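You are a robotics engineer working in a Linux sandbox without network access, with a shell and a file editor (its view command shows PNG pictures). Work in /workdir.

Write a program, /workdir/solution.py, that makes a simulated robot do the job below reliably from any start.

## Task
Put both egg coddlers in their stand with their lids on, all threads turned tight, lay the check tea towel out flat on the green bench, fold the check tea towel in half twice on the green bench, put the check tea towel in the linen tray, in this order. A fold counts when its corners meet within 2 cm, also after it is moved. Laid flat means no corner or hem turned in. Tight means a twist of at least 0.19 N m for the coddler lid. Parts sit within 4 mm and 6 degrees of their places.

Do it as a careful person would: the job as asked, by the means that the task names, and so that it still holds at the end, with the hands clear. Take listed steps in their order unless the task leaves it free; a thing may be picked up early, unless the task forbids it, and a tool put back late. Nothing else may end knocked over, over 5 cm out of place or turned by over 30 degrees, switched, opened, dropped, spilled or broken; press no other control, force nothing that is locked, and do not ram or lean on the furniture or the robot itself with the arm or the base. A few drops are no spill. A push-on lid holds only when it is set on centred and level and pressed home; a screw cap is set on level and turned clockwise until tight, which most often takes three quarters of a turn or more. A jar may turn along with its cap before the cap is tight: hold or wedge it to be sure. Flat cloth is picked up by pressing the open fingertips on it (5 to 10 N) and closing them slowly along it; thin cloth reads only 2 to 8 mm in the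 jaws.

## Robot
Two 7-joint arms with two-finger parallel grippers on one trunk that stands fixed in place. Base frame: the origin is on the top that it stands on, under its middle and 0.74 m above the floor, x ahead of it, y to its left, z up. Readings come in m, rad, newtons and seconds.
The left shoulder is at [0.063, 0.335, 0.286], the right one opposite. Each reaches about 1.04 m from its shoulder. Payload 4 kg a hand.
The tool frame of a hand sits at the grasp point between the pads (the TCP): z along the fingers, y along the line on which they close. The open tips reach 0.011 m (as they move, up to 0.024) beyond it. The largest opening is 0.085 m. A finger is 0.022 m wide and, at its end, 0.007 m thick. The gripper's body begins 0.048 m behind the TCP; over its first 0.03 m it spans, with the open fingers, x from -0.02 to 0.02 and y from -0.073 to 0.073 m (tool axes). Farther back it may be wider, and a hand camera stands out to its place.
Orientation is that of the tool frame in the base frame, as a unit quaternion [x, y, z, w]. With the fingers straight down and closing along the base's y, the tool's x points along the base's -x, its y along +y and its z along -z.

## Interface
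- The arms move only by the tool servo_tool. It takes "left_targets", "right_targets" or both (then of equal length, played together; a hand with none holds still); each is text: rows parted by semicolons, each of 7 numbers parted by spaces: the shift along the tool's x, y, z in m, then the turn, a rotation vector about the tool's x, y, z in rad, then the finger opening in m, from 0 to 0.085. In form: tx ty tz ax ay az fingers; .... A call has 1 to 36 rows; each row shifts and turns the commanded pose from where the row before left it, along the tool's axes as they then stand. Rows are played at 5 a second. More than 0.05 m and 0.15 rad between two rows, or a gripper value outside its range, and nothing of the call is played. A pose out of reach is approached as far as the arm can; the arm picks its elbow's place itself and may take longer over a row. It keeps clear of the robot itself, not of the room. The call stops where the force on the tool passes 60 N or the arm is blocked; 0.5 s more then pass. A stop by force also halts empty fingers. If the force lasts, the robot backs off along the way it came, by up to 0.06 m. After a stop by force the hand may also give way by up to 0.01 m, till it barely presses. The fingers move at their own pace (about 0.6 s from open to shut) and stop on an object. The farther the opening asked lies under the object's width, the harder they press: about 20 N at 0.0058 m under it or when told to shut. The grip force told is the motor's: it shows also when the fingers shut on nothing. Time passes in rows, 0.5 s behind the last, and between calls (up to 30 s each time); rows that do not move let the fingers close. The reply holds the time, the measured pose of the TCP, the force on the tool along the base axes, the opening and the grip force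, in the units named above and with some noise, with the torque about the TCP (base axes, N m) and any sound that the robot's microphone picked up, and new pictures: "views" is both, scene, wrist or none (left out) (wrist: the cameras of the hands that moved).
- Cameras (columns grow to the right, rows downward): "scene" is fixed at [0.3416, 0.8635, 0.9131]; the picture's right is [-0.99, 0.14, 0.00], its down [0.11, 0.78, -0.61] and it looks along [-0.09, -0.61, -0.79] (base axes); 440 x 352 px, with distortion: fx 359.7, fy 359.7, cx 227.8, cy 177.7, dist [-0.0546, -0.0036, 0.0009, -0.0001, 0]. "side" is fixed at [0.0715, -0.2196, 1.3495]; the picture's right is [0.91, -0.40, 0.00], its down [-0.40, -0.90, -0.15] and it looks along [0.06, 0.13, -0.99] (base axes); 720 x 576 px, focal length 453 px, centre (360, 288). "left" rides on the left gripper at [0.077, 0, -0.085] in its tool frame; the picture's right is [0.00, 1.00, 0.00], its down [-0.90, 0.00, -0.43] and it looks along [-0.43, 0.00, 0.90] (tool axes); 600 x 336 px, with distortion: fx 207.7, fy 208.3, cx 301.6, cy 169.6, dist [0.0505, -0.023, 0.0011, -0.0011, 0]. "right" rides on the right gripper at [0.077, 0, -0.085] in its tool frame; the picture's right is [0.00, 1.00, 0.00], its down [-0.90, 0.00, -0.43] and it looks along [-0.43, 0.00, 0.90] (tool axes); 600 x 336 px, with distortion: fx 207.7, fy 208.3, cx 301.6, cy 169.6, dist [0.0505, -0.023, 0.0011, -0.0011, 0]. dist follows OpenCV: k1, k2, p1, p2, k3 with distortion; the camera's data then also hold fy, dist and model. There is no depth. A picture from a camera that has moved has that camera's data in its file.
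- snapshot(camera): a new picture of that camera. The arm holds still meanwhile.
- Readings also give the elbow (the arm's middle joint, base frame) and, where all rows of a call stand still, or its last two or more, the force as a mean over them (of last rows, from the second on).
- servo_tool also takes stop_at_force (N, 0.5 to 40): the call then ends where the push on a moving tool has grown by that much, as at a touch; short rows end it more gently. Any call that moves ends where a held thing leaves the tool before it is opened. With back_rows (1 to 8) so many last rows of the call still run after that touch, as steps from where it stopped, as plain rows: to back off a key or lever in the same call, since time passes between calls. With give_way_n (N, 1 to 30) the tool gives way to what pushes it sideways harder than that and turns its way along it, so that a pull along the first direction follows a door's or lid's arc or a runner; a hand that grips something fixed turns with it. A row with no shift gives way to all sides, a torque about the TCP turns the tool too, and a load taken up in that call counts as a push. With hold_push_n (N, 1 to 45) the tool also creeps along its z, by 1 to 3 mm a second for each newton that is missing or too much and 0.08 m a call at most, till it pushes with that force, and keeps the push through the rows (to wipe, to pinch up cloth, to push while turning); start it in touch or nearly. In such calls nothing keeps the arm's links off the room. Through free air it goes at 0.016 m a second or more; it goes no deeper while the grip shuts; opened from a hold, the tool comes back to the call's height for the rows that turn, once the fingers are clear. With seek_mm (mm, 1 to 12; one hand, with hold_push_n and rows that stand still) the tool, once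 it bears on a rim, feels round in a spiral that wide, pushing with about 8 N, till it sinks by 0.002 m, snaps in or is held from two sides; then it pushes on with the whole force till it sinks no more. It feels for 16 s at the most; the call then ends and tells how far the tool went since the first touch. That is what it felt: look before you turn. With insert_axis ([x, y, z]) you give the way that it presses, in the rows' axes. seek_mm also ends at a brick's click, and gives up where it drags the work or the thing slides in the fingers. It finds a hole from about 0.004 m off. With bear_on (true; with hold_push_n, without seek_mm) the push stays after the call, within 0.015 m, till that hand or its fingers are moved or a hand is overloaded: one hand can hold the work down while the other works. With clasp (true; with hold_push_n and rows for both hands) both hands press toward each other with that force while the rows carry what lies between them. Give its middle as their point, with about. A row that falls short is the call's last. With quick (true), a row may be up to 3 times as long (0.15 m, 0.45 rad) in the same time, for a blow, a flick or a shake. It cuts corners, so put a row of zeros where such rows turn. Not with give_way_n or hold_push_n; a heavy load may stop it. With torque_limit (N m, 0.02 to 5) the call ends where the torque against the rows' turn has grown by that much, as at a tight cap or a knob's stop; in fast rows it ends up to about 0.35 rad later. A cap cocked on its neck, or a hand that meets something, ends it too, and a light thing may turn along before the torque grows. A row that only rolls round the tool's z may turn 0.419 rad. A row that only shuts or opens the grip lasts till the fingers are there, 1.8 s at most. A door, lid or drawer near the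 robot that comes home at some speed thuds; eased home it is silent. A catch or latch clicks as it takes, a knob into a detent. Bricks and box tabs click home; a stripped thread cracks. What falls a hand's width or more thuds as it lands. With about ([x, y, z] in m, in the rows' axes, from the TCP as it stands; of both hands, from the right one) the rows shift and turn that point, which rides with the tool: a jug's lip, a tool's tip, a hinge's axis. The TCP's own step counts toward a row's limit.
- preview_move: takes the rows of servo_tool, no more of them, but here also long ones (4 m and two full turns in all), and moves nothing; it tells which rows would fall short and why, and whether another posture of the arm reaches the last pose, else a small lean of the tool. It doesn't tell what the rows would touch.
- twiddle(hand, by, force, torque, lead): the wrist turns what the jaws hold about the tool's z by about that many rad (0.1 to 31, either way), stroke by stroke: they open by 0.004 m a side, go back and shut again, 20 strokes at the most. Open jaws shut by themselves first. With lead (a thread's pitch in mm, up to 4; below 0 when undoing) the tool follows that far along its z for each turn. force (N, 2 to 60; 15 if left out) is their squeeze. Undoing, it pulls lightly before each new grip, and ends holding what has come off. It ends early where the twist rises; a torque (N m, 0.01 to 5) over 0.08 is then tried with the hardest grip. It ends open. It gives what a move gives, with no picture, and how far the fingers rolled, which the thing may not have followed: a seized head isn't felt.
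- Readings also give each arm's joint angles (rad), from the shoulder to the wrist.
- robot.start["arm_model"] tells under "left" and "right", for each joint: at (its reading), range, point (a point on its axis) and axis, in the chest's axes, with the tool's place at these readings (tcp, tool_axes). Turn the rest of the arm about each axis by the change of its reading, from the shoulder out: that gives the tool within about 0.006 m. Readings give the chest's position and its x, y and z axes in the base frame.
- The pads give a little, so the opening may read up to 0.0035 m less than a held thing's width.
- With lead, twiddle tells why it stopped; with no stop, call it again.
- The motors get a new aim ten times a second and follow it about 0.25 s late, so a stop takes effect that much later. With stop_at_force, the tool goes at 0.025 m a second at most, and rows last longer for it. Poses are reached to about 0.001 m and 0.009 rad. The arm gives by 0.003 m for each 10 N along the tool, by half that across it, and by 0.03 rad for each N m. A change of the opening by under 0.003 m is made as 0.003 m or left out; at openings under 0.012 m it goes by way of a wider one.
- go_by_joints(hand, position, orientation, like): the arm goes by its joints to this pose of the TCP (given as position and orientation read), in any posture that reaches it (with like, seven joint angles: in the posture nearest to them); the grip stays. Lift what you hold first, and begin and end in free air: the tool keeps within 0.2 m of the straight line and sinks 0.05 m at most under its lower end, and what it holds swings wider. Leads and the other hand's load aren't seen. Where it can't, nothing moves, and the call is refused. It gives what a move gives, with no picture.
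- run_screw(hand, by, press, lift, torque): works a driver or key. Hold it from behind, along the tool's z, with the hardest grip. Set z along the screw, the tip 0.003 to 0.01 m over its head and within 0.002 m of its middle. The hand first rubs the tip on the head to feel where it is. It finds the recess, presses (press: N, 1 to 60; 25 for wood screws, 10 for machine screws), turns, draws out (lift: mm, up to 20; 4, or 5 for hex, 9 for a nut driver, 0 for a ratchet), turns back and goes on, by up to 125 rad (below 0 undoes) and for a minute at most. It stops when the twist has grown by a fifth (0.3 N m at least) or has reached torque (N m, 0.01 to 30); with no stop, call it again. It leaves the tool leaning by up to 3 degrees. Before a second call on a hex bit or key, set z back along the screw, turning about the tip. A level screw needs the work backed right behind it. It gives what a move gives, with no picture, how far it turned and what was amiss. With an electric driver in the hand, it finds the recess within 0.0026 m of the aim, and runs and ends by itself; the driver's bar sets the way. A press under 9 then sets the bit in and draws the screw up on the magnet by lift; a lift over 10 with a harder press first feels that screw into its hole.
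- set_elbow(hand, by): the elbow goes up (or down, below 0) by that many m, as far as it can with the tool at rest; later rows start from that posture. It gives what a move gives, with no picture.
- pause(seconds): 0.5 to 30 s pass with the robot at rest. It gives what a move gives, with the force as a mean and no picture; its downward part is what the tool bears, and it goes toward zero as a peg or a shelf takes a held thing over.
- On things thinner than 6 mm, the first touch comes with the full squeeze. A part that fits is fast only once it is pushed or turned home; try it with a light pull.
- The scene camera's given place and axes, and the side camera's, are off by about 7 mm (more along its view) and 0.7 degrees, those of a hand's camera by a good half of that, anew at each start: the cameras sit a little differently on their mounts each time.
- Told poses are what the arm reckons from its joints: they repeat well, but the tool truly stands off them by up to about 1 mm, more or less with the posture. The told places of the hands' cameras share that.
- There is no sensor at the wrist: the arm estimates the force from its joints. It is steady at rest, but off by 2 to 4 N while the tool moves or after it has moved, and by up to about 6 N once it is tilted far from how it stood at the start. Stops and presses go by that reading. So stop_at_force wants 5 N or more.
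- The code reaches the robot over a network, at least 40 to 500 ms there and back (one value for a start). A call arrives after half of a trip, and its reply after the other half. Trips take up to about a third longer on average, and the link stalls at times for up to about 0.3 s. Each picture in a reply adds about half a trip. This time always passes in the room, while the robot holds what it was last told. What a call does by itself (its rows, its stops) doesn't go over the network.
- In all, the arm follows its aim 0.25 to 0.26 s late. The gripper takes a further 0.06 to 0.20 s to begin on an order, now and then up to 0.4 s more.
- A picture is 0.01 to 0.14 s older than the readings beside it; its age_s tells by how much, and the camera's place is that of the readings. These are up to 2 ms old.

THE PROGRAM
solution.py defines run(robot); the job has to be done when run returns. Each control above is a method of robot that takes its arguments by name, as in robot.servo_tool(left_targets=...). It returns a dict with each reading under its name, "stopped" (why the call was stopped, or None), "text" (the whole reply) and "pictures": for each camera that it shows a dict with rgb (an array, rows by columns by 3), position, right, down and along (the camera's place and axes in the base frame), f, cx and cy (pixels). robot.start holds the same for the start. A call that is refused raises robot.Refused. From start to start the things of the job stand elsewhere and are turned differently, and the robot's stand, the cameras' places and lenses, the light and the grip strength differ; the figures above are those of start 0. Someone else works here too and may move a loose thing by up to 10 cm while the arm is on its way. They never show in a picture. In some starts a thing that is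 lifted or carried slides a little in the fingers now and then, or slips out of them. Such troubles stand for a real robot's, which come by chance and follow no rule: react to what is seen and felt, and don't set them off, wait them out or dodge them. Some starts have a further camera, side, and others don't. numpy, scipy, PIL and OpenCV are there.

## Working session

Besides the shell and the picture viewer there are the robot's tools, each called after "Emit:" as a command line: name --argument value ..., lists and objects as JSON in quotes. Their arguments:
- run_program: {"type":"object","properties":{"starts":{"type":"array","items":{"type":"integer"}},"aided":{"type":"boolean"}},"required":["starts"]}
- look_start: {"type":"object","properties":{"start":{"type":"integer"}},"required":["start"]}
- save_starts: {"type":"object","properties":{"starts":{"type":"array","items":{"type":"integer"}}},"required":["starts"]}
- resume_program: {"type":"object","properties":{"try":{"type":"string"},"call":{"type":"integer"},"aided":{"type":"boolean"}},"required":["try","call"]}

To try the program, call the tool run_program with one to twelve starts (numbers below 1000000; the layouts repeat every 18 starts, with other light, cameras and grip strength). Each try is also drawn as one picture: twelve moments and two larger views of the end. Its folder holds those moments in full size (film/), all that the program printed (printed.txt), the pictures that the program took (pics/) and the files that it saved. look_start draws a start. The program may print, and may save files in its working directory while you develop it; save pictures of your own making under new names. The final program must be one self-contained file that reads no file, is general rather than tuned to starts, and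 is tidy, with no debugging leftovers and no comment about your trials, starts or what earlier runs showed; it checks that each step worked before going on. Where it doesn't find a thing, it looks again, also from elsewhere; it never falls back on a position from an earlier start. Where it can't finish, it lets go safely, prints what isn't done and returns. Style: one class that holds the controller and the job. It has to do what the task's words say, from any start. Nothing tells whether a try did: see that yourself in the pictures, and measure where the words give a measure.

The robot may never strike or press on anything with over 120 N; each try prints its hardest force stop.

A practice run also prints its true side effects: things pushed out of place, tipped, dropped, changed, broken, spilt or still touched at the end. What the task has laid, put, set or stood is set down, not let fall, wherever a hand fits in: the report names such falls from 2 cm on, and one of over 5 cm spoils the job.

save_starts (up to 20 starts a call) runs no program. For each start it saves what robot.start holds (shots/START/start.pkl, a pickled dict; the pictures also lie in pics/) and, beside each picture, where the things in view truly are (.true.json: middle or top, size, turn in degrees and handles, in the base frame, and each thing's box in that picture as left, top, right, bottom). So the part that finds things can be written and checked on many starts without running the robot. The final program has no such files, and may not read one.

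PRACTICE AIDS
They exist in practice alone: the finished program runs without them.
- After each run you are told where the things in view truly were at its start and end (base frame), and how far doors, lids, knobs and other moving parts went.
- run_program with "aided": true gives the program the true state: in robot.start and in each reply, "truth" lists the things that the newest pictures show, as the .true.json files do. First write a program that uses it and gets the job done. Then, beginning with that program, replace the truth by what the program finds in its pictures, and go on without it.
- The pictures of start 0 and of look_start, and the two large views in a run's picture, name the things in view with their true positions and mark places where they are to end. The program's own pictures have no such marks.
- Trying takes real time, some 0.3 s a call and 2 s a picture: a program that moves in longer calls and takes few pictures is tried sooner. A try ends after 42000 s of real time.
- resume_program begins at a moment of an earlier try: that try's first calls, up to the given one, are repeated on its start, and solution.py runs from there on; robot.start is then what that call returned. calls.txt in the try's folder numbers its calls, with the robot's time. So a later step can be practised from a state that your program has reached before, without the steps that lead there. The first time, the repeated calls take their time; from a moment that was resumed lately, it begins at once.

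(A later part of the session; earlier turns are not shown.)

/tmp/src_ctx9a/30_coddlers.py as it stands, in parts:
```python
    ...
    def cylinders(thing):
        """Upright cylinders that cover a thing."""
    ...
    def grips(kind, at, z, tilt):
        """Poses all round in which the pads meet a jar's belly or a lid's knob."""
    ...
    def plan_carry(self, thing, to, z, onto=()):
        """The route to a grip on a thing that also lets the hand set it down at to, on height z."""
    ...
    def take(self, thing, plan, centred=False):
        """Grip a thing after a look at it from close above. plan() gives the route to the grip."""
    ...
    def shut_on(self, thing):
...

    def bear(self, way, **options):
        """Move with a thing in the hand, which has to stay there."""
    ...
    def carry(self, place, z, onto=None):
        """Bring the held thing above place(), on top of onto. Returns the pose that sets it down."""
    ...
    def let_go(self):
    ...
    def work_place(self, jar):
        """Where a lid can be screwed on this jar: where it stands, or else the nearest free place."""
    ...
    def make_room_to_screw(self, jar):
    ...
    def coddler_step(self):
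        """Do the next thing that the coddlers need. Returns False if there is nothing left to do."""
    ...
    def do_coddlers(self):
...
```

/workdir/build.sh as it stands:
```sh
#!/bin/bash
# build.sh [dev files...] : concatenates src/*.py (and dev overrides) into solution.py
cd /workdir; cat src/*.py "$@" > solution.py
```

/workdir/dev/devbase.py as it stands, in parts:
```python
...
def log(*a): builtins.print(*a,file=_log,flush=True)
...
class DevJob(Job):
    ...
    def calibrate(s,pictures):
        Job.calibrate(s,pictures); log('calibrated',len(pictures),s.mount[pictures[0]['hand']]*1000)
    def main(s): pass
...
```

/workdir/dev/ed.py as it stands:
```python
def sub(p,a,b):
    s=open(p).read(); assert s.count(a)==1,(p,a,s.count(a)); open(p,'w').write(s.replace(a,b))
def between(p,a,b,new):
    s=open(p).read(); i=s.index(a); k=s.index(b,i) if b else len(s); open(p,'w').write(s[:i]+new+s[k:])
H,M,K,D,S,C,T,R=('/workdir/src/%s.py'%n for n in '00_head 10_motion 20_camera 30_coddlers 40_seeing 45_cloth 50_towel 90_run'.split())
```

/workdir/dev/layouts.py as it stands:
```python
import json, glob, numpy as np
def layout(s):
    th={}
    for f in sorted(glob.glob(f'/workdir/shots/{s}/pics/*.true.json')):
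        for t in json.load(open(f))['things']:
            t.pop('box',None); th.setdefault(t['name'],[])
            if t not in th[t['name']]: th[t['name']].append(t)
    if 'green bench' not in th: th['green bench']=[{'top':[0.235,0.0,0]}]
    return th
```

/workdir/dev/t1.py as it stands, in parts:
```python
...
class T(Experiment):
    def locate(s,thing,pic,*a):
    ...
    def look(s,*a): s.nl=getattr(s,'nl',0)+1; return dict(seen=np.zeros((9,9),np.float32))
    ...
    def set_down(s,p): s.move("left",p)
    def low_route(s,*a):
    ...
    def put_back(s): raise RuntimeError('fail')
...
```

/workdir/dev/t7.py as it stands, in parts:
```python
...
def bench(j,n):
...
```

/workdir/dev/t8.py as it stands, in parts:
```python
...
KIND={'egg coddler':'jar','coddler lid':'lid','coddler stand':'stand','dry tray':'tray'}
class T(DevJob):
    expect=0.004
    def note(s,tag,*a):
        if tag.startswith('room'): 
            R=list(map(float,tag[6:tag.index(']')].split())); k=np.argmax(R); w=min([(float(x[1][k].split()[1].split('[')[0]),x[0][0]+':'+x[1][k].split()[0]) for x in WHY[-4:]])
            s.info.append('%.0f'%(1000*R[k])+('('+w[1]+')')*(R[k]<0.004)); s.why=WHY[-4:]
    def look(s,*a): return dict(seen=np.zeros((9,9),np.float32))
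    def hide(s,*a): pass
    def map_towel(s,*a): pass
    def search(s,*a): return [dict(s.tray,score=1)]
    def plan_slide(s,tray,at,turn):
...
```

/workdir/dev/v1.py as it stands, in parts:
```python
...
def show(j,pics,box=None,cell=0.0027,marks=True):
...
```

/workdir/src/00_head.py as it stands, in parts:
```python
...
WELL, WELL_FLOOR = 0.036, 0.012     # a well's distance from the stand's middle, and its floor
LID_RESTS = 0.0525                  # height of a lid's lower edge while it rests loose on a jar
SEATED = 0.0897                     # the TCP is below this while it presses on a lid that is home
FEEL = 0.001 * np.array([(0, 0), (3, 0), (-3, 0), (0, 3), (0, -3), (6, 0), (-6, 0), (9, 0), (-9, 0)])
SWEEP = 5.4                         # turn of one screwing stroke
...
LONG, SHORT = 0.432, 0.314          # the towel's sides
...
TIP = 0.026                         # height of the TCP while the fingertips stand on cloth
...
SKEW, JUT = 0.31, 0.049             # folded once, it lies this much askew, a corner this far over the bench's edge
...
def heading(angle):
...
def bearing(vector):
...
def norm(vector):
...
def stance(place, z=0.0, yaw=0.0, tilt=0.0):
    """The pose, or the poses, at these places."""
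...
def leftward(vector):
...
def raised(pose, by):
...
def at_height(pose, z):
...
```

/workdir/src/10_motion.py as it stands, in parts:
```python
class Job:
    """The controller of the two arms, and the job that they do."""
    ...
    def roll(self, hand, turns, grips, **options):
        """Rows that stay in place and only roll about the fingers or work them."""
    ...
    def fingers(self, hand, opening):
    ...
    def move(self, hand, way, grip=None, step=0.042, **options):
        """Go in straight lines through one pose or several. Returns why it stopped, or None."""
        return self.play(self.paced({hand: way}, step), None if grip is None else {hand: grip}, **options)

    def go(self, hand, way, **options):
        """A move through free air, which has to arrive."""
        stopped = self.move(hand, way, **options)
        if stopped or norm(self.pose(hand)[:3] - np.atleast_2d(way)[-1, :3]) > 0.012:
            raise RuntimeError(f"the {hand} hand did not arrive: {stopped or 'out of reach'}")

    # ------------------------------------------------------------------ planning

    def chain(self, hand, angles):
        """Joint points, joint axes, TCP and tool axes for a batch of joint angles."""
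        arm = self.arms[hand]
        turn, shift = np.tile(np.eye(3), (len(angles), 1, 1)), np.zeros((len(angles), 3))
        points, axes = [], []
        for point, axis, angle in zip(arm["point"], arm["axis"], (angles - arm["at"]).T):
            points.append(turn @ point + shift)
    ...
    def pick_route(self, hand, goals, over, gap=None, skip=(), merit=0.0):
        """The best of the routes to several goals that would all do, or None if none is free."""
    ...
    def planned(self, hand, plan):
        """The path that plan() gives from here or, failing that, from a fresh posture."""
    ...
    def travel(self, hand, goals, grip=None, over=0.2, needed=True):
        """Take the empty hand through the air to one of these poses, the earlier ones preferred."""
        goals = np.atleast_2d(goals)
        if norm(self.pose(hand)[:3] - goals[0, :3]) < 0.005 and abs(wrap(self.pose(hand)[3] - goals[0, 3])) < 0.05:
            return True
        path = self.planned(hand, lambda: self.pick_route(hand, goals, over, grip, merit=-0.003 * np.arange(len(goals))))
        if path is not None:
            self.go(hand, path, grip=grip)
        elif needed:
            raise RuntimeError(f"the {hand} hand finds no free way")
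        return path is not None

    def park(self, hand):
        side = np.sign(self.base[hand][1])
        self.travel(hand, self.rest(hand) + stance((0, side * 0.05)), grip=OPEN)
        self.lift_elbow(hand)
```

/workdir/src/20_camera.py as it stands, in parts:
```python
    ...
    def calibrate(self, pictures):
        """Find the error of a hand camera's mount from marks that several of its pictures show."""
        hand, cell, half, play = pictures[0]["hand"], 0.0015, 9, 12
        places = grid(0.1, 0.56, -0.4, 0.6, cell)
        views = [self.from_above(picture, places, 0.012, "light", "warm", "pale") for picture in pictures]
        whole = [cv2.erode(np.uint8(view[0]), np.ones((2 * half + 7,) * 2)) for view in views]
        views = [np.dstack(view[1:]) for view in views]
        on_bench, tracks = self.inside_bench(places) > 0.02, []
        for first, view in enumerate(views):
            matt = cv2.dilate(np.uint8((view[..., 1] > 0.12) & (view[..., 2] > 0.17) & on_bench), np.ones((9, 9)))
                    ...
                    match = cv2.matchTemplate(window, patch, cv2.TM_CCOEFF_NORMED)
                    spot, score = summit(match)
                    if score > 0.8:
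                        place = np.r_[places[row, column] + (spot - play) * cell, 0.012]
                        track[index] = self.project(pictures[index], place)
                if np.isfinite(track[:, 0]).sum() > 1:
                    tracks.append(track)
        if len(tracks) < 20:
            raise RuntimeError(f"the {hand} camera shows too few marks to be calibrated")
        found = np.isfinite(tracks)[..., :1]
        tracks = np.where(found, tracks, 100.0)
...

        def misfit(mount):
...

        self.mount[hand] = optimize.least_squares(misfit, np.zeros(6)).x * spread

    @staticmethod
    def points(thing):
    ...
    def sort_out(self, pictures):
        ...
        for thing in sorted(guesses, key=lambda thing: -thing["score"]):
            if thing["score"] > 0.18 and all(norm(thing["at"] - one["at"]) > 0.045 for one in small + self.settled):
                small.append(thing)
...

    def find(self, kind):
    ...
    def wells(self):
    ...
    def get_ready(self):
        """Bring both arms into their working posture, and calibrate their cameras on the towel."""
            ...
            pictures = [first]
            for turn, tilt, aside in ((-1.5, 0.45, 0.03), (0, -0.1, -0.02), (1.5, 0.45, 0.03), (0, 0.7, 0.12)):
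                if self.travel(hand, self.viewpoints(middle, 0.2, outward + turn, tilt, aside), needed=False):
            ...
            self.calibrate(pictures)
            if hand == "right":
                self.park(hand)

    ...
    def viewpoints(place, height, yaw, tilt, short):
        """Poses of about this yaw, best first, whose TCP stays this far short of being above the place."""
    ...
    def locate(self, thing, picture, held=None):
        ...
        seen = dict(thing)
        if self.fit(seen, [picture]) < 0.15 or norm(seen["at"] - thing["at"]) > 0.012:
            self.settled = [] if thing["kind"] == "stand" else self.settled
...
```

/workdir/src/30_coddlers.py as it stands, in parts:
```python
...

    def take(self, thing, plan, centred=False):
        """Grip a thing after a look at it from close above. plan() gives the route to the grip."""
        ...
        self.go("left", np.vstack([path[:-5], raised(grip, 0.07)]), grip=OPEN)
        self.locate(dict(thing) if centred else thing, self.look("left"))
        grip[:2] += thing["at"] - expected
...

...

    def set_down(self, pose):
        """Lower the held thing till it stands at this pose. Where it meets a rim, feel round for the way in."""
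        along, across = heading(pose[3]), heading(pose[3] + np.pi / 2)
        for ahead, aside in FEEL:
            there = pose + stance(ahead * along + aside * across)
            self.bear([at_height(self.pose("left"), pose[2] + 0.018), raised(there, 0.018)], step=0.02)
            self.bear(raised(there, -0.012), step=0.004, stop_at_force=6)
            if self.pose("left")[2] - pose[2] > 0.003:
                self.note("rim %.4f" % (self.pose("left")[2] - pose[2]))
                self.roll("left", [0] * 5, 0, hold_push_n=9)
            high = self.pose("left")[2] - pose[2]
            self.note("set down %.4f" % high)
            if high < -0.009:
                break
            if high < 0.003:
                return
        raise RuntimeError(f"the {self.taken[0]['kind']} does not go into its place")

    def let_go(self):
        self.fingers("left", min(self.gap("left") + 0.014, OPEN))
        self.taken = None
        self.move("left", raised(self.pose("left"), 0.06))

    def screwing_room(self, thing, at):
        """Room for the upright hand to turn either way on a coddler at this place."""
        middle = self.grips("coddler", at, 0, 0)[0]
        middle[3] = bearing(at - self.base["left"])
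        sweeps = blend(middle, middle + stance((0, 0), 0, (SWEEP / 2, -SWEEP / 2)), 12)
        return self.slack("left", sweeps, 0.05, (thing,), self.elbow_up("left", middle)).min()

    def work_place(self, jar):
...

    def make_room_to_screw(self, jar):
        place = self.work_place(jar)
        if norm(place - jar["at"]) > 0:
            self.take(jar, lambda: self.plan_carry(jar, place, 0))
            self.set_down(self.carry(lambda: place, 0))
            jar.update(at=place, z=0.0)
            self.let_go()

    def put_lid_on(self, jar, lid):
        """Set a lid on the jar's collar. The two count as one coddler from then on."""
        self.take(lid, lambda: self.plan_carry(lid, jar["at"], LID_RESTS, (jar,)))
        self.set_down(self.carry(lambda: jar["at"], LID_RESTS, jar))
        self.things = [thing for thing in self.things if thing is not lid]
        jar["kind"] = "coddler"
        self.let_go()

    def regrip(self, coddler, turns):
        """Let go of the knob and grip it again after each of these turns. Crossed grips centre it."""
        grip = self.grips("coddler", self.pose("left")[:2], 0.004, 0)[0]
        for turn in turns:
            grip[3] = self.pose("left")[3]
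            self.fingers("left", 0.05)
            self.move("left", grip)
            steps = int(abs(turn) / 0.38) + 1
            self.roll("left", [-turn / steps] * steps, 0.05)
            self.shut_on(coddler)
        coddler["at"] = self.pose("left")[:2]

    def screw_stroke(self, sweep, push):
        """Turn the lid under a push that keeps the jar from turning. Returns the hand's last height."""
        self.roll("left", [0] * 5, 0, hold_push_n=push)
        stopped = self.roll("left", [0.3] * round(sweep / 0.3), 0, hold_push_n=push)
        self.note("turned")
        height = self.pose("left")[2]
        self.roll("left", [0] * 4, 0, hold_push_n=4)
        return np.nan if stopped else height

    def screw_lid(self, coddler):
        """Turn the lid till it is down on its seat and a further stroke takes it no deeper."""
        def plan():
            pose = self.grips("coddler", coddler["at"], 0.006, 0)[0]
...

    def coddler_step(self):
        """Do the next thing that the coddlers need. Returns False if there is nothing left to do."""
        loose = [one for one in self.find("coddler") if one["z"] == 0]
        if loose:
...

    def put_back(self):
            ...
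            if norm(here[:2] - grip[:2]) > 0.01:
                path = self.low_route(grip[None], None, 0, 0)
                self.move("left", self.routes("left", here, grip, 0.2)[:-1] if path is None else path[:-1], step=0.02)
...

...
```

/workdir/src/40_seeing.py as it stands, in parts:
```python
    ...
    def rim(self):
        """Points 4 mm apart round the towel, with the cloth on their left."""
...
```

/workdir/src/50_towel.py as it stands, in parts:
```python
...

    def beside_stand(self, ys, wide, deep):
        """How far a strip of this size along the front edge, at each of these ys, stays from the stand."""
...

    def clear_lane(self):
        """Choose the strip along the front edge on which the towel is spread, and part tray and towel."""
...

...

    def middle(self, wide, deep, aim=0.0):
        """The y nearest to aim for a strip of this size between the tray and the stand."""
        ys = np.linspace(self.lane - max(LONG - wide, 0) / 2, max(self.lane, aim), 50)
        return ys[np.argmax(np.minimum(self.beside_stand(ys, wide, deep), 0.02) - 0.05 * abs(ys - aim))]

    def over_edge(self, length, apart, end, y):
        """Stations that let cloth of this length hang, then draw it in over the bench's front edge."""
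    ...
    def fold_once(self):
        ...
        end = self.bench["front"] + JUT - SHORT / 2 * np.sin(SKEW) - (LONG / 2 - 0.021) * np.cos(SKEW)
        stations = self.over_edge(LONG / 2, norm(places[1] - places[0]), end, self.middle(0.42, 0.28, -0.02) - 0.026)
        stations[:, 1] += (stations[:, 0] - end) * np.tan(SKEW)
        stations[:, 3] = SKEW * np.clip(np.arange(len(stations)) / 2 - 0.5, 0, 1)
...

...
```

```bash
cd /workdir && cat > /tmp/e.py <<'E'
exec(open('/workdir/dev/ed.py').read())
sub(H,'''FEEL = 0.001 * np.array([(0, 0), (3, 0), (-3, 0), (0, 3), (0, -3), (6, 0), (-6, 0), (9, 0), (-9, 0)])''',
'''FEEL = 0.003 * np.array([(0, 0), (1, 0), (-1, 0), (0, 1), (0, -1)])   # where to feel for the way past a rim''')
sub(D,'''    def take(self, thing, plan, centred=False):''','''    def take(self, thing, plan):''')
sub(D,'''self.locate(dict(thing) if centred else thing, self.look("left"))''','''self.locate(thing, self.look("left"))''')
between(D,'''    def set_down(self, pose):''','''    def let_go(self):''','''    def set_down(self, pose):
        """Lower the held thing till it stands at this pose, feeling round where it meets a rim. False if it won't."""
        along, across = heading(pose[3]), heading(pose[3] + np.pi / 2)
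        clear = 0.018
        for ahead, aside in FEEL:
            there = pose + stance(ahead * along + aside * across)
            self.bear([at_height(self.pose("left"), pose[2] + clear), raised(there, clear)], step=0.02)
            self.bear(raised(there, -0.012), step=0.004, stop_at_force=6)
            if self.pose("left")[2] - pose[2] > 0.002:
                self.note("rim %.4f" % (self.pose("left")[2] - pose[2]))
                self.roll("left", [0] * 5, 0, hold_push_n=9)
            high = self.pose("left")[2] - pose[2]
            self.note("set down %.4f" % high)
            if high < 0.0025:
                return high > -0.009
            clear = max(clear, high + 0.012)
        return False

    def place(self, thing, where, z, onto=None):
        """Take a thing and set it down at where(), on height z. If it won't go, put it back and grip it afresh."""
        for _ in range(3):
            self.take(thing, lambda: self.plan_carry(thing, where(), z, (onto,) * (thing["kind"] == "lid")))
            if self.set_down(self.carry(where, z, onto)):
                thing.update(at=where(), z=z)
                self.let_go()
                return
            self.put_back()
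        raise RuntimeError(f"the {thing['kind']} does not go into its place")

''')
between(D,'''    def make_room_to_screw(self, jar):''','''    def coddler_step(self):''','''    def make_room_to_screw(self, jar):
        place = self.work_place(jar)
        if norm(place - jar["at"]) > 0:
            self.place(jar, lambda: place, 0.0)

    def put_lid_on(self, jar, lid):
        """Set a lid on the jar's collar. The two count as one coddler from then on."""
        self.place(lid, lambda: jar["at"], LID_RESTS, jar)
        self.things = [thing for thing in self.things if thing is not lid]
        jar["kind"] = "coddler"

    def screw_stroke(self, coddler, sweep, push):
        """Turn the lid under a push that keeps the jar from turning. Returns the hand's last height.

        The knob is gripped crosswise first, which centres it.
        """
        def plan():
            pose = self.grips("coddler", coddler["at"], 0.005, 0)[0]
            pose[3] = bearing(coddler["at"] - self.base["left"]) + sweep / 2 - np.pi / 2
            return self.pick_route("left", pose[None], 0.15, 0.05, (coddler,))

        self.take(coddler, plan)
        self.taken = None
        self.fingers("left", 0.05)
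        self.roll("left", [-np.pi / 10] * 5, 0.05)
        self.shut_on(coddler)
        self.roll("left", [0] * 5, 0, hold_push_n=push)
        stopped = self.roll("left", [0.3] * round(sweep / 0.3), 0, hold_push_n=push)
        self.note("turned")
        height = self.pose("left")[2]
        self.roll("left", [0] * 4, 0, hold_push_n=4)
        coddler["at"] = self.pose("left")[:2]
        self.let_go()
        return np.nan if stopped else height

    def screw_lid(self, coddler):
        """Turn the lid till it is down on its seat and a further stroke takes it no deeper."""
        self.screw_stroke(coddler, SWEEP, 20)
        heights = [1.0]
        for sweep in [SWEEP] + [SWEEP / 2] * 6:
            heights.append(self.screw_stroke(coddler, sweep, 43))
            if heights[-1] < SEATED and np.nanmin(heights[:-1]) - heights[-1] < 0.0004:
                return
        raise RuntimeError("a lid does not go tight")

    def put_in_stand(self, coddler):
        stand = self.find("stand")[0]
        free = [index for index, well in enumerate(self.wells())
                if all(norm(one["at"] - well) > 0.02 for one in self.find("coddler"))]
        index = min(free, key=lambda index: norm(self.wells()[index] - self.base["left"]))
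        self.place(coddler, lambda: self.wells()[index], WELL_FLOOR, stand)
        self.settled = (self.settled or [stand]) + [coddler]

''')
sub(D,'''        loose = [one for one in self.find("coddler") if one["z"] == 0]''','''        loose = [one for one in self.find("coddler") if not any(one is done for done in self.settled)]''')
sub(D,'''path = self.low_route(grip[None], None, 0, 0)''','''path = self.low_route(grip[None], None, 0, 0.01)''')
sub(K,'''norm(seen["at"] - thing["at"]) > 0.012:''','''norm(seen["at"] - thing["at"]) > 0.015:''')
E
python3 /tmp/e.py; cat dev/t1.py dev/fake.py
```

```text
exec(open('/workdir/dev/fake.py').read())
sys.path.insert(0,'/workdir/dev')
KIND={'egg coddler':'jar','coddler lid':'lid','coddler stand':'stand','dry tray':'tray'}
class T(Experiment):
    def locate(s,thing,pic,*a):
        if not s.taken: s.expect=GRIPS[thing['kind']][0]; s.info.append('%s:%.2f'%(thing['kind'][0],s.pose('left')[4]))
    def look(s,*a): s.nl=getattr(s,'nl',0)+1; return dict(seen=np.zeros((9,9),np.float32))
    def fit(s,*a): return 0
    def project(s,*a): return np.zeros((3,2),np.float32)
    def calibrate(s,p): s.info.append('cal%d'%len(p))
    def measure_bench(s,p):
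        b=s.true('green bench')[0]['top']; s.bench=dict(back=b[0]-.34,front=b[0]+.34,right=b[1]-.59,left=b[1]+.59)
    def cloth_map(s,p,places): return norm(places-s.true('check tea towel')[0]['centre'][:2])<0.12
    def sort_out(s,p):
        s.info.append('sv%d'%len(p))
        if s.things: return
        places = grid(-0.3, 0.7, -0.8, 0.9, 0.008); s.cloth=places[s.cloth_map(0,places)]
        for t in s.truth:
            if t['name'] in KIND: s.things.append(dict(kind=KIND[t['name']],at=np.array((t.get('centre') or t['top'])[:2]),z=0.0,yaw=np.radians(t['yaw']+90)))
    def screw_stroke(s,*a): Job.screw_stroke(s,*a); return 0.088
    def set_down(s,p): s.move("left",p)
    def low_route(s,*a):
        r=Job.low_route(s,*a)
        if r is not None: s.info.append("[%.0f %d %.2f]"%(1000*a[2],1000*a[3],r[:,2].max()))
        return r
    def put_back(s): raise RuntimeError('fail')
    def unwind(s,h,p): s.info.append('U'); Job.unwind(s,h,p)
    def lift_elbow(s,h,slump=0.01):
        if slump<0.01: s.info.append('F')
        Job.lift_elbow(s,h,slump)
for n in (map(int,sys.argv[1:]) if sys.argv[1:] else range(18)):
    r=Fake(n); j=r.job=T(r); j.info=[]; t0=time.time()
    try: j.main(); res='ok'
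    except RuntimeError as e: res=str(e)
    builtins.print(n,res,'sim %.0f cpu %.0f'%(r.t,time.time()-t0),' '.join(j.info).replace(':0.00','').replace(':-0.00',''),flush=True)
"""Kinematic stand-in for the robot, to test planning offline."""
import sys,pickle,json,os,time
sys.path.insert(0,'/workdir/dev')
from layouts import layout
os.makedirs('/tmp/fake',exist_ok=True); os.chdir('/tmp/fake')
exec(open('/workdir/solution.py').read())
class Fake:
    class Refused(Exception): pass
    def __init__(s,n):
        s.start=pickle.load(open(f'/workdir/shots/{n}/start.pkl','rb'))
        s.start['truth']=[dict(t,name=k) for k,v in layout(n).items() for t in v]
        s.job=None; s.t=0
    def state(s,h,q,gap):
        P,A,tcp,R=s.job.chain(h,q[None])
        return {h+'_position':tcp[0].tolist(),h+'_orientation':Rotation.from_matrix(R[0]).as_quat().tolist(),h+'_joint angles':q.tolist(),h+'_finger_gap':gap,'stopped':None,'time_s':s.t,h+'_wrist_force':[0,0,0],h+'_moment':[0,0,0]}
    def servo_tool(s,**kw):
        out={}
        for h in HANDS:
            if h+'_targets' not in kw: continue
            rows=np.array([r.split() for r in kw[h+'_targets'].split(';')],float); assert len(rows)<=36
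            p=np.array(s.job.now[h+'_position']); R=Rotation.from_quat(s.job.now[h+'_orientation']); path=[]
            for r in rows:
                assert norm(r[:3])<=0.05 and (norm(r[3:6])<=0.15 or (norm(r[:5])<1e-6 and abs(r[5])<0.419)),r
                p=p+R.apply(r[:3]); R=R*Rotation.from_rotvec(r[3:6]); a=R.as_matrix()
                path.append(np.r_[p,bearing(a[:,0]),np.arcsin(a[2,0]),np.arctan2(-a[2,1],-a[2,2])])
            q=s.job.follow(h,np.array(path)[None])[0][0,-1]
            g=rows[-1,6] or getattr(s.job,'expect',0.002)
            out.update(s.state(h,q,g))
        s.t+=len(rows)*0.2+0.8; out['time_s']=s.t
        return out
    def go_by_joints(s,hand,position,orientation,like):
        a=Rotation.from_quat(orientation).as_matrix(); yaw=np.arctan2(a[0,1],-a[1,1])
        p=np.r_[position,bearing(a[:,0]),np.arcsin(a[2,0]),np.arctan2(-a[2,1],-a[2,2])]; s.t+=9
        return s.state(hand,s.job.follow(hand,np.tile(p,(1,8,1)),np.array(like))[0][0,-1],s.job.gap(hand))
    def set_elbow(s,hand,by):
        q=np.array(s.job.now[hand+'_joint angles']); p=s.job.pose(hand); s.t+=3
        for _ in range(30):
            c=np.tile(q,(3,1)); c[:,2]+=[-0.1,0,0.1]; c=s.job.follow(hand,np.tile(p,(3,1,1)),c)[0][:,-1]
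            q=c[np.argmax(s.job.chain(hand,c)[0][:,3,2])]
        return s.state(hand,q,s.job.gap(hand))
    def snapshot(s,camera): s.t+=0.5; return {'pictures':{camera:{}}}
import inspect,re,textwrap
_src=open('/workdir/solution.py').read(); _a=_src.index('    def slack('); _b=_src.index('    def routes(')
NAMES=['joint','elbow','miss','fixed','own','wall','bench','things','other']; WHY=[]
def _why(hand,rooms,course):
    names=NAMES if len(rooms)==9 else NAMES[:7]+NAMES[8:]
    out=[]
    for i in range(rooms.shape[1]):
        k,t=np.unravel_index(np.argmin(rooms[:,i]),rooms[:,i].shape); out.append('%s@%d/%d %.3f'%(names[k],t,rooms.shape[2],rooms[k,i,t])+(str(course[i,t].round(1)) if k==0 else ''))
    WHY.append((hand,out))
exec(textwrap.dedent(_src[_a:_b]).replace('    return np.min(rooms, axis=(0, 2))','    _why(hand,rooms,course); return np.min(rooms, axis=(0, 2))')); Job.slack=slack
```

```bash
cd /workdir && cat > /tmp/e.py <<'E'
exec(open('/workdir/dev/ed.py').read())
sub(K,'''for one in small + self.settled):''','''for one in small + self.settled[1:]):''')
p='/workdir/dev/t1.py'
sub(p,'class T(Experiment):','''class T(DevJob):
    def main(s): s.get_ready(); s.do_coddlers()
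    def note(s,*a): pass''')
sub(p,'s.move("left",p)','s.move("left",p); return True')
E
python3 /tmp/e.py; ./build.sh dev/devbase.py; (python3 dev/t1.py 0 1 2 3 4 5 6 7 8 > /tmp/a.txt 2>&1 &  python3 dev/t1.py 9 10 11 12 13 14 15 16 17 > /tmp/b.txt 2>&1; wait; cat /tmp/a.txt /tmp/b.txt | cut -c1-260)
```

```text
0 ok sim 262 cpu 5 U U cal5 U cal5 sv5 l [60 0 0.11] c c c c:-0.45 [0 0 0.16] l:-0.30 [60 0 0.11] c c c c:-0.30 [60 0 0.20]
1 ok sim 278 cpu 4 U U cal5 U cal5 sv5 l [60 0 0.11] c c c c [60 0 0.12] j:-0.30 [0 0 0.14] l:-0.30 [60 0 0.11] c c c c [60 0 0.12]
2 ok sim 302 cpu 4 U U cal5 U cal5 sv5 l [60 0 0.11] c c c c [60 0 0.12] j:-0.30 [0 0 0.06] l:-0.45 [60 0 0.11] c c c c [60 0 0.12]
3 ok sim 278 cpu 5 U U cal5 U cal5 sv5 l [60 0 0.11] c c c c:-0.30 [60 0 0.13] j [0 0 0.06] l [60 0 0.11] c c c c [60 0 0.12]
4 ok sim 274 cpu 5 U U cal5 U cal4 sv5 l [60 0 0.11] c c c c:-0.30 [60 0 0.16] j:-0.45 [0 0 0.06] l [60 0 0.11] c c c c [60 0 0.12]
5 ok sim 272 cpu 4 U U cal5 U cal5 sv5 l [60 0 0.11] c c c c [60 0 0.12] j:-0.30 [0 0 0.06] l [60 0 0.11] c c c c [60 0 0.16]
6 ok sim 285 cpu 4 U U cal5 cal5 U sv5 j [0 0 0.06] l [60 0 0.11] c c c c [60 0 0.12] j:-0.30 [0 0 0.06] l [60 0 0.11] c c c c [60 0 0.12]
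7 ok sim 288 cpu 4 U U cal5 cal5 U sv5 l [60 0 0.11] c c c c [60 0 0.12] j:-0.30 [0 0 0.06] l [60 0 0.11] c c c c [60 0 0.12]
8 ok sim 275 cpu 5 U U cal5 cal5 U sv5 l [60 0 0.11] c c c c:-0.30 [60 0 0.16] j:-0.45 [0 0 0.06] l [60 0 0.11] c c c c [60 0 0.12]
9 ok sim 302 cpu 4 U U cal5 U cal5 U sv5 j [0 0 0.06] l [60 0 0.11] c c c c [60 0 0.12] j:-0.30 [0 0 0.06] l:-0.30 [60 0 0.11] c c c c [60 0 0.12]
10 ok sim 271 cpu 4 U U cal5 U cal5 sv5 l [60 0 0.11] c c c c [60 0 0.12] j:-0.30 [0 0 0.06] l [60 0 0.11] c c c c [60 0 0.16]
11 ok sim 304 cpu 5 U U cal5 U cal5 U sv5 j:-0.30 [0 0 0.06] l [60 0 0.11] c c c c [60 0 0.12] j:-0.30 [0 0 0.06] l [60 0 0.11] c c c c [60 0 0.12]
12 ok sim 251 cpu 4 U U cal5 U cal4 sv5 l [60 0 0.11] c c c c:-0.30 [60 0 0.13] l:-0.30 [60 0 0.11] c c c c [60 0 0.12]
13 ok sim 292 cpu 5 U U cal5 cal5 U sv5 j:-0.30 [0 0 0.06] l [60 0 0.11] c c c c [60 0 0.12] j:-0.30 [0 0 0.06] l:-0.30 [60 0 0.11] c c c c [60 0 0.12]
14 ok sim 274 cpu 4 U U cal5 U cal4 sv5 l [60 0 0.11] c c c c [60 0 0.12] j [0 0 0.08] l [60 0 0.11] c c c c [60 0 0.12]
15 ok sim 298 cpu 6 U U cal5 U cal5 sv5 j [0 0 0.08] l [60 0 0.11] c c c c:-0.30 [60 0 0.13] j:-0.45 [0 0 0.06] l [60 0 0.11] c c c c:-0.30 [60 0 0.13]
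16 ok sim 288 cpu 4 U U cal5 U cal5 sv5 l [60 0 0.11] c c c c [60 0 0.12] j:-0.30 [0 0 0.06] l [60 0 0.11] c c c c [60 0 0.12]
17 ok sim 273 cpu 4 U U cal5 U cal4 sv5 l [60 0 0.11] c c c c [60 0 0.12] j:-0.30 [0 0 0.06] l [60 0 0.11] c c c c [60 0 0.12]
```

```bash
cd /workdir && cat > /tmp/e.py <<'E'
exec(open('/workdir/dev/ed.py').read())
between(M,'''    def go(self, hand, way, **options):''','''    # ------------------------------------------------------------------ planning''','''    def arrives(self, hand, way, **options):
        """Move through free air. False if the hand is stopped or falls short."""
        stopped = self.move(hand, way, **options)
        return not stopped and norm(self.pose(hand)[:3] - np.atleast_2d(way)[-1, :3]) < 0.012

    def go(self, hand, way, **options):
        if not self.arrives(hand, way, **options):
            raise RuntimeError(f"the {hand} hand did not arrive")

''')
between(M,'''        path = self.planned(hand, lambda: self.pick_route(hand, goals, over''','''    def park(self''','''        merit = -0.003 * np.arange(len(goals))
        path = self.planned(hand, lambda: self.pick_route(hand, goals, over, grip, merit=merit))
        there = path is not None and self.arrives(hand, path, grip=grip)
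        if needed and not there:
            raise RuntimeError(f"the {hand} hand finds no free way")
        return there

''')
sub(K,'''from marks that several of its pictures show."""''','''from marks that several pictures show. False if they are few."""''')
sub(K,'''            raise RuntimeError(f"the {hand} camera shows too few marks to be calibrated")
''','''            return False
''')
sub(K,'''np.zeros(6)).x * spread
''','''np.zeros(6)).x * spread
        return True
''')
between(K,'''            for turn, tilt, aside in ((-1.5''','''            if hand == "right":''','''            for height in (0.2, 0.25):
                for turn, tilt, aside in ((-1.5, 0.45, 0.03), (0, -0.1, -0.02), (1.5, 0.45, 0.03), (0, 0.7, 0.12)):
                    if self.travel(hand, self.viewpoints(middle, height, outward + turn, tilt, aside), needed=False):
                        pictures.append(self.look(hand))
                if self.calibrate(pictures):
                    break
''')
sub('/workdir/dev/devbase.py','''        Job.calibrate(s,pictures); log('calibrated',len(pictures),s.mount[pictures[0]['hand']]*1000)''','''        r=Job.calibrate(s,pictures); log('calibrated',r,len(pictures),s.mount[pictures[0]['hand']]*1000); return r''')
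sub('/workdir/dev/t1.py',"s.info.append('cal%d'%len(p))","s.info.append('cal%d'%len(p)); return True")
E
python3 /tmp/e.py; ./build.sh dev/devbase.py; (python3 dev/t8.py -q 0 1 2 3 4 5 6 7 8 > /tmp/a.txt 2>&1 &  python3 dev/t8.py -q 9 10 11 12 13 14 15 16 17 > /tmp/b.txt 2>&1; wait; cat /tmp/a.txt /tmp/b.txt | cut -c1-420)
```

```text
0 ok sim 146 cpu 3 lane 0.000 | f1 24 | f2 y0.03 other@10/13 -0.000 joint@12/13 0.014[ 0.5  0.6 -0.2  2.4 -0.  -0.1  2.2] | edge other@12/25 0.009 y0.08 other@16/37 0.010
1 ok sim 176 cpu 3 tray(0.38,-0.49 t0.00) lane -0.105 | f1 24 | f2 y-0.07 other@12/13 0.003 | edge other@12/25 0.009 y-0.01 bench@0/37 0.021 tray(0.28,-0.39 t0.00)
2 ok sim 180 cpu 4 tray(0.38,-0.38 t0.00) lane 0.000 | f1 24 | f2 y0.03 other@12/13 0.008 | edge other@12/25 0.009 y0.08 bench@0/37 0.021 tray(0.29,-0.33 t0.00)
3 ok sim 176 cpu 3 tray(0.38,-0.50 t0.00) lane -0.120 | f1 24 | f2 y-0.08 other@12/13 0.003 | edge other@12/25 0.009 y-0.02 bench@0/37 0.021 tray(0.34,-0.37 t0.00)
4 ok sim 174 cpu 3 tray(0.38,-0.49 t0.00) lane -0.105 | f1 24 | f2 y-0.04 other@12/13 0.004 | edge other@12/25 0.009 y0.01 bench@0/37 0.021 tray(0.34,-0.41 t0.00)
5 ok sim 181 cpu 3 tray(0.42,-0.53 t0.00) lane -0.175 | f1 24 | f2 y0.01 other@12/13 0.002 | edge other@12/25 0.009 y0.07 bench@0/37 0.021 tray(0.40,-0.30 t0.00)
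Traceback (most recent call last):
  File "/workdir/dev/t8.py", line 73, in <module>
    try: j.main(); res='ok'
         ~~~~~~^^
  File "/workdir/dev/t8.py", line 59, in main
    s.rect=np.array([m-.216*a-.157*i,m-.157*i,m+.157*i,m-.216*a+.157*i]); s.info.append('| f2 y%.2f'%m[1]); s.fold_again(); s.view(.28)
                                                                                                            ~~~~~~~~~~~~^^
  File "<string>", line 1620, in fold_again
  File "<string>", line 1251, in pinch
  File "<string>", line 1235, in press_along
  File "<string>", line 218, in play
  File "<string>", line 1740, in call
  File "<string>", line 190, in call
  File "<string>", line 23, in servo_tool
AssertionError: [-0.      0.034  -0.0052 -0.212   0.0554 -0.0295  0.042 ]
9 ok sim 178 cpu 3 tray(0.42,-0.40 t0.00) lane -0.015 | f1 24 | f2 y0.01 other@12/13 0.002 | edge other@12/25 0.009 y0.07 bench@0/37 0.021 tray(0.38,-0.29 t0.00)
10 ok sim 188 cpu 4 lane 0.000 | f1 24 | f2 y0.03 other@10/13 -0.001 joint@12/13 0.014[ 0.5  0.6 -0.2  2.4 -0.  -0.1  2.2] | edge other@12/25 0.009 y0.08 other@16/37 -0.015 tray(0.45,-0.15 t0.00) bench@0/37 0.021 tray(0.30,-0.41 t0.00)
11 ok sim 178 cpu 4 tray(0.42,-0.38 t0.00) lane 0.000 | f1 24 | f2 y0.03 other@10/13 -0.000 joint@12/13 0.014[ 0.5  0.6 -0.2  2.4 -0.  -0.1  2.2] | edge other@12/25 0.009 y0.08 bench@0/37 0.021 tray(0.37,-0.27 t0.00)
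12 ok sim 176 cpu 3 tray(0.38,-0.46 t0.00) lane -0.080 | f1 24 | f2 y-0.04 other@12/13 0.004 | edge other@12/25 0.009 y0.02 bench@0/37 0.021 tray(0.34,-0.34 t0.00)
13 ok sim 199 cpu 4 tray(0.42,-0.50 t0.00) lane -0.120 | f1 24 | f2 y-0.08 other@12/13 -0.000 bench@0/13 0.024 | edge other@12/25 0.009 y-0.02 bench@0/37 0.021 X U U tray(0.35,-0.33 t0.00)
14 ok sim 175 cpu 4 tray(0.33,-0.32 t0.00) lane 0.035 | f1 13/0.05,0.05 | f2 y0.06 other@12/13 -0.031 other@10/13 -0.024 other@10/13 0.006 | edge other@12/25 0.009 y0.12 bench@0/37 0.021 tray(0.24,-0.10 t0.00)
15 ok sim 176 cpu 3 tray(0.42,-0.45 t0.00) lane -0.065 | f1 24 | f2 y0.01 other@12/13 0.002 | edge other@12/25 0.009 y0.07 bench@0/37 0.021 tray(0.29,-0.41 t0.00)
16 ok sim 172 cpu 4 tray(0.33,-0.32 t0.00) lane 0.035 | f1 13/0.05,0.05 | f2 y0.06 other@12/13 -0.031 other@10/13 -0.024 other@10/13 0.006 | edge other@12/25 0.009 y0.12 bench@0/37 0.021 tray(0.29,-0.18 t0.00)
17 ok sim 184 cpu 3 tray(0.38,-0.56 t0.00) lane -0.210 | f1 14 | f2 y0.01 things@12/13 0.006 | edge other@12/25 0.009 y0.07 miss@13/37 0.020 tray(0.30,-0.41 t0.00)
```

```bash
cd /workdir
sed -i 's/    except RuntimeError as e:$/    except (RuntimeError,AssertionError) as e:/' dev/t8.py; python3 dev/t8.py -q 6 7 8 | cut -c1-400
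```

```text
6 [-0.      0.034  -0.0052 -0.212   0.0554 -0.0295  0.042 ] sim 85 cpu 2 tray(0.42,-0.52 t0.00) lane -0.140 | f1 24 | f2 y-0.10 other@12/13 -0.001 elbow@0/13 0.012
7 ok sim 190 cpu 5 lane 0.000 | f1 24 | f2 y0.03 other@10/13 -0.000 joint@12/13 0.014[ 0.5  0.6 -0.2  2.4 -0.  -0.1  2.2] | edge other@12/25 0.009 y0.08 miss@13/37 -0.011 tray(0.45,-0.15 t0.00) bench@0/37 0.021 tray(0.30,-0.43 t0.00)
8 ok sim 174 cpu 4 tray(0.42,-0.41 t0.00) lane -0.025 | f1 24 | f2 y0.01 other@12/13 0.002 | edge other@12/25 0.009 y0.07 bench@0/37 0.021 tray(0.31,-0.27 t0.00)
```

```bash
cd /workdir && cat > /tmp/e.py <<'E'
exec(open('/workdir/dev/ed.py').read())
between(T,'''    def beside_stand(self''','''    def clear_lane(self)''','''    def beside_stand(self, ys, wide, deep, skew=0.0):
        """How far the stand is from a strip that begins this deep, at each of these ys, and runs over the front edge."""
        posts = np.array([cylinder for thing in self.settled for cylinder in self.cylinders(thing)])
        away = posts[:, :2] - np.stack(np.broadcast_arrays(self.bench["front"] - deep, ys), -1)[:, None]
        outside = np.maximum([-away @ heading(skew), abs(away @ leftward(heading(skew))) - wide / 2], 0)
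        return (np.hypot(*outside) - posts[:, 2]).min(1)

''')
sub(T,'''        stations = self.over_edge(LONG / 2, norm(places[1] - places[0]), end, self.middle(0.42, 0.28, -0.02) - 0.026)
''','''        ys = np.linspace(max(-0.045, self.lane - 0.06), self.lane - 0.06, 30)
        y = ys[np.argmax(np.minimum(self.beside_stand(ys, SHORT, self.bench["front"] - end + 0.02, SKEW), 0.055))]
        stations = self.over_edge(LONG / 2, norm(places[1] - places[0]), end, y)
''')
sub(T,'''    def middle(self, wide, deep, aim=0.0):
        """The y nearest to aim for a strip of this size between the tray and the stand."""
        ys = np.linspace(self.lane - max(LONG - wide, 0) / 2, max(self.lane, aim), 50)
        return ys[np.argmax(np.minimum(self.beside_stand(ys, wide, deep), 0.02) - 0.05 * abs(ys - aim))]
''','''    def middle(self, wide, deep):
        """The most central y for a strip of this size between the tray and the stand."""
        ys = np.linspace(self.lane - max(LONG - wide, 0) / 2, max(self.lane, 0), 50)
        return ys[np.argmax(np.minimum(self.beside_stand(ys, wide, deep), 0.02) - 0.05 * abs(ys))]
''')
E
python3 /tmp/e.py; ./build.sh dev/devbase.py; (python3 dev/t8.py -q 0 1 2 3 4 5 6 7 8 > /tmp/a.txt 2>&1 &  python3 dev/t8.py -q 9 10 11 12 13 14 15 16 17 > /tmp/b.txt 2>&1; wait; cat /tmp/a.txt /tmp/b.txt | sed 's/\[[^]]*\]//g; s/| edge other@12.25 0.009//; s/sim [0-9]* cpu [0-9]*//' | cut -c1-230)
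```

```text
0 ok  lane 0.000 | f1 24 | f2 y0.01 other@12/13 0.002  y0.07 other@16/37 0.010
1 ok  tray(0.38,-0.49 t0.00) lane -0.105 | f1 24 | f2 y-0.03 other@12/13 0.005  y0.03 bench@0/37 0.021 tray(0.28,-0.39 t0.00)
2 ok  tray(0.38,-0.38 t0.00) lane 0.000 | f1 24 | f2 y0.01 joint@12/13 0.009  y0.07 bench@0/37 0.021 tray(0.29,-0.33 t0.00)
3 ok  tray(0.38,-0.50 t0.00) lane -0.120 | f1 24 | f2 y-0.02 other@12/13 0.006  y0.04 bench@0/37 0.021 tray(0.34,-0.37 t0.00)
4 ok  tray(0.38,-0.49 t0.00) lane -0.105 | f1 24 | f2 y0.01 other@12/13 0.009  y0.07 bench@0/37 0.021 tray(0.34,-0.41 t0.00)
5 ok  tray(0.42,-0.53 t0.00) lane -0.175 | f1 24 | f2 y0.01 other@12/13 0.002  y0.07 bench@0/37 0.021 tray(0.40,-0.30 t0.00)
6 ok  tray(0.42,-0.52 t0.00) lane -0.140 | f1 24 | f2 y-0.07 other@12/13 0.001  y-0.01 bench@0/37 0.021 tray(0.39,-0.39 t0.00)
7 ok  lane 0.000 | f1 24 | f2 y0.01 other@12/13 0.002  y0.07 miss@13/37 0.002
8 ok  tray(0.42,-0.41 t0.00) lane -0.025 | f1 24 | f2 y0.01 other@12/13 0.002  y0.07 bench@0/37 0.021 tray(0.31,-0.27 t0.00)
9 ok  tray(0.42,-0.40 t0.00) lane -0.015 | f1 24 | f2 y0.01 other@12/13 0.002  y0.07 bench@0/37 0.021 tray(0.38,-0.29 t0.00)
10 ok  lane 0.000 | f1 24 | f2 y0.01 other@12/13 0.002  y0.07 other@16/37 -0.015 tray(0.45,-0.16 t0.00) bench@0/37 0.021 tray(0.30,-0.41 t0.00)
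11 ok  tray(0.42,-0.38 t0.00) lane 0.000 | f1 24 | f2 y0.01 other@12/13 0.002  y0.07 bench@0/37 0.021 tray(0.37,-0.27 t0.00)
12 ok  tray(0.38,-0.46 t0.00) lane -0.080 | f1 24 | f2 y0.01 joint@12/13 0.009  y0.07 bench@0/37 0.021 tray(0.34,-0.34 t0.00)
13 ok  tray(0.42,-0.50 t0.00) lane -0.120 | f1 24 | f2 y-0.04 other@12/13 0.004  y0.02 bench@0/37 0.021 tray(0.35,-0.33 t0.00)
14 ok  tray(0.33,-0.32 t0.00) lane 0.035 | f1 21/0.05,0.05 | f2 y0.03 other@12/13 -0.028 other@12/13 -0.003 joint@12/13 0.010  y0.09 bench@0/37 0.021 tray(0.24,-0.10 t0.00)
15 ok  tray(0.42,-0.45 t0.00) lane -0.065 | f1 24 | f2 y0.01 other@12/13 0.002  y0.07 bench@0/37 0.021 tray(0.29,-0.41 t0.00)
16 ok  tray(0.33,-0.32 t0.00) lane 0.035 | f1 21/0.05,0.05 | f2 y0.03 other@12/13 -0.028 other@12/13 -0.003 joint@12/13 0.010  y0.09 bench@0/37 0.021 tray(0.29,-0.18 t0.00)
17 ok  tray(0.38,-0.56 t0.00) lane -0.210 | f1 14 | f2 y0.01 other@12/13 0.008  y0.06 bench@0/37 0.021 tray(0.30,-0.41 t0.00)
```

```bash
cd /workdir && grep -E "VIEW|hems|ACT|away|PRINT|sides" runs/030_start34/log.txt | cut -c1-200 | tail -48; python3 dev/v1.py 030 34
```

```text
[287] 523s VIEW pics 39 [[323,209,6],[238,219,1],[253,127,56],[334,-29,1]] open 0.27 top 0.063
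[297] 540s VIEW pics 41 [[323,209,6],[238,219,1],[253,127,56],[334,-29,1]] open 0.27 top 0.063
[299] 540s VIEW pics 43 [[323,209,6],[238,219,1],[253,127,56],[334,-29,1]] open 0.27 top 0.063
   sides [-0.1518 -0.1675 -0.1262 -0.1788] stray 0.0726
   hems []
  ACT shake
[315] 594s VIEW pics 45 [[388,172,1],[194,250,2],[375,-103,1],[242,-158,3]] open 0.53 top 0.037
   sides [-0.116  -0.1254 -0.0782  0.0339] stray 0.0399
   hems [(23, 1, 0), (19, 0, 1), (16, 0, 1), (12, 1, 0)]
  ACT hem 23 c1 [0.3808 0.1778] [0.1851 0.2541]
  ACT hem 19 c1 [ 0.202 -0.184] [ 0.3644 -0.1079]
[331] 649s VIEW pics 47 [[337,190,2],[279,97,1],[374,-99,1],[343,-42,1]] open 0.27 top 0.051
   sides [-0.1567 -0.1637 -0.1585 -0.1245] stray 0.0493
   hems []
  ACT shake
[345] 705s VIEW pics 49 [[222,230,9],[331,105,5],[277,-142,4],[338,-87,1]] open 0.39 top 0.033
   sides [-0.1476 -0.0599 -0.1369  0.0039] stray 0.0932
   hems [(14, 0, 0), (13, 1, 0)]
  ACT shake
[359] 749s VIEW pics 51 [[353,199,1],[213,234,3],[232,-124,12],[338,45,1]] open 0.39 top 0.036
   sides [-0.1511 -0.1004 -0.1048 -0.0268] stray 0.0764
   hems [(19, 0, 1), (15, 0, 0)]
  ACT hem 19 c1 [ 0.2405 -0.1135] [0.3333 0.0296]
[373] 794s VIEW pics 53 [[498,104,-61],[471,-127,-56],[195,-89,9],[198,90,3]] open 0.63 top 0.032
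   sides [-0.009  -0.155  -0.0093 -0.1836] stray 0.0137
   hems [(27, 0, 0), (26, 0, 0)]
  ACT hem 27 c0 [0.4596 0.108 ] [0.2015 0.0981]
[388] 843s VIEW pics 55 [[213,186,1],[458,176,1],[463,-106,6],[161,-138,7]] open 0.77 top 0.028
   sides [ 0.0026 -0.0801 -0.021  -0.0695] stray 0.0182
   hems [(34, 1, 1), (30, 0, 1), (26, 1, 0), (26, 0, 0)]
  ACT hem 34 c2 [ 0.47   -0.1416] [0.462 0.188]
[403] 883s VIEW pics 57 [[461,189,5],[223,177,28],[185,-127,21],[434,-147,10]] open 0.79 top 0.028
   sides [-0.0323 -0.0403 -0.0267 -0.0424] stray 0.0301
   hems [(38, 1, 1), (30, 0, 0), (25, 0, 1), (22, 1, 0)]
  ACT hem 38 c2 [ 0.438  -0.1781] [0.464  0.1811]
[419] 925s VIEW pics 59 [[200,203,21],[443,189,4],[422,-150,7],[205,-138,4]] open 0.76 top 0.028
   sides [-0.0503 -0.0371 -0.0296 -0.0447] stray 0.0129
   hems [(38, 1, 1), (36, 0, 0), (25, 1, 0), (22, 0, 1)]
  ACT hem 38 c2 [ 0.424  -0.1809] [0.448  0.1816]
[433] 960s VIEW pics 61 [[450,200,2],[201,200,5],[170,-133,25],[434,-140,4]] open 0.79 top 0.025
   sides [-0.0388 -0.0433 -0.0279 -0.0377] stray 0.0088
   hems [(38, 1, 1), (36, 1, 0), (27, 1, 1), (25, 0, 1)]
  ACT hem 38 c2 [ 0.436  -0.1718] [0.456  0.1891]
[447] 998s VIEW pics 63 [[204,205,22],[446,199,3],[434,-143,11],[194,-129,8]] open 0.79 top 0.028
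   sides [-0.0309 -0.0347 -0.0278 -0.048 ] stray 0.0135
   hems [(38, 1, 1), (34, 1, 0), (26, 1, 1), (24, 0, 1)]
    hems = sorted((hem for hem in self.hems() if len(hem[0]) > 42), key=self.promise, reverse=True)
  File "solution.py", line 1712, in hems
```

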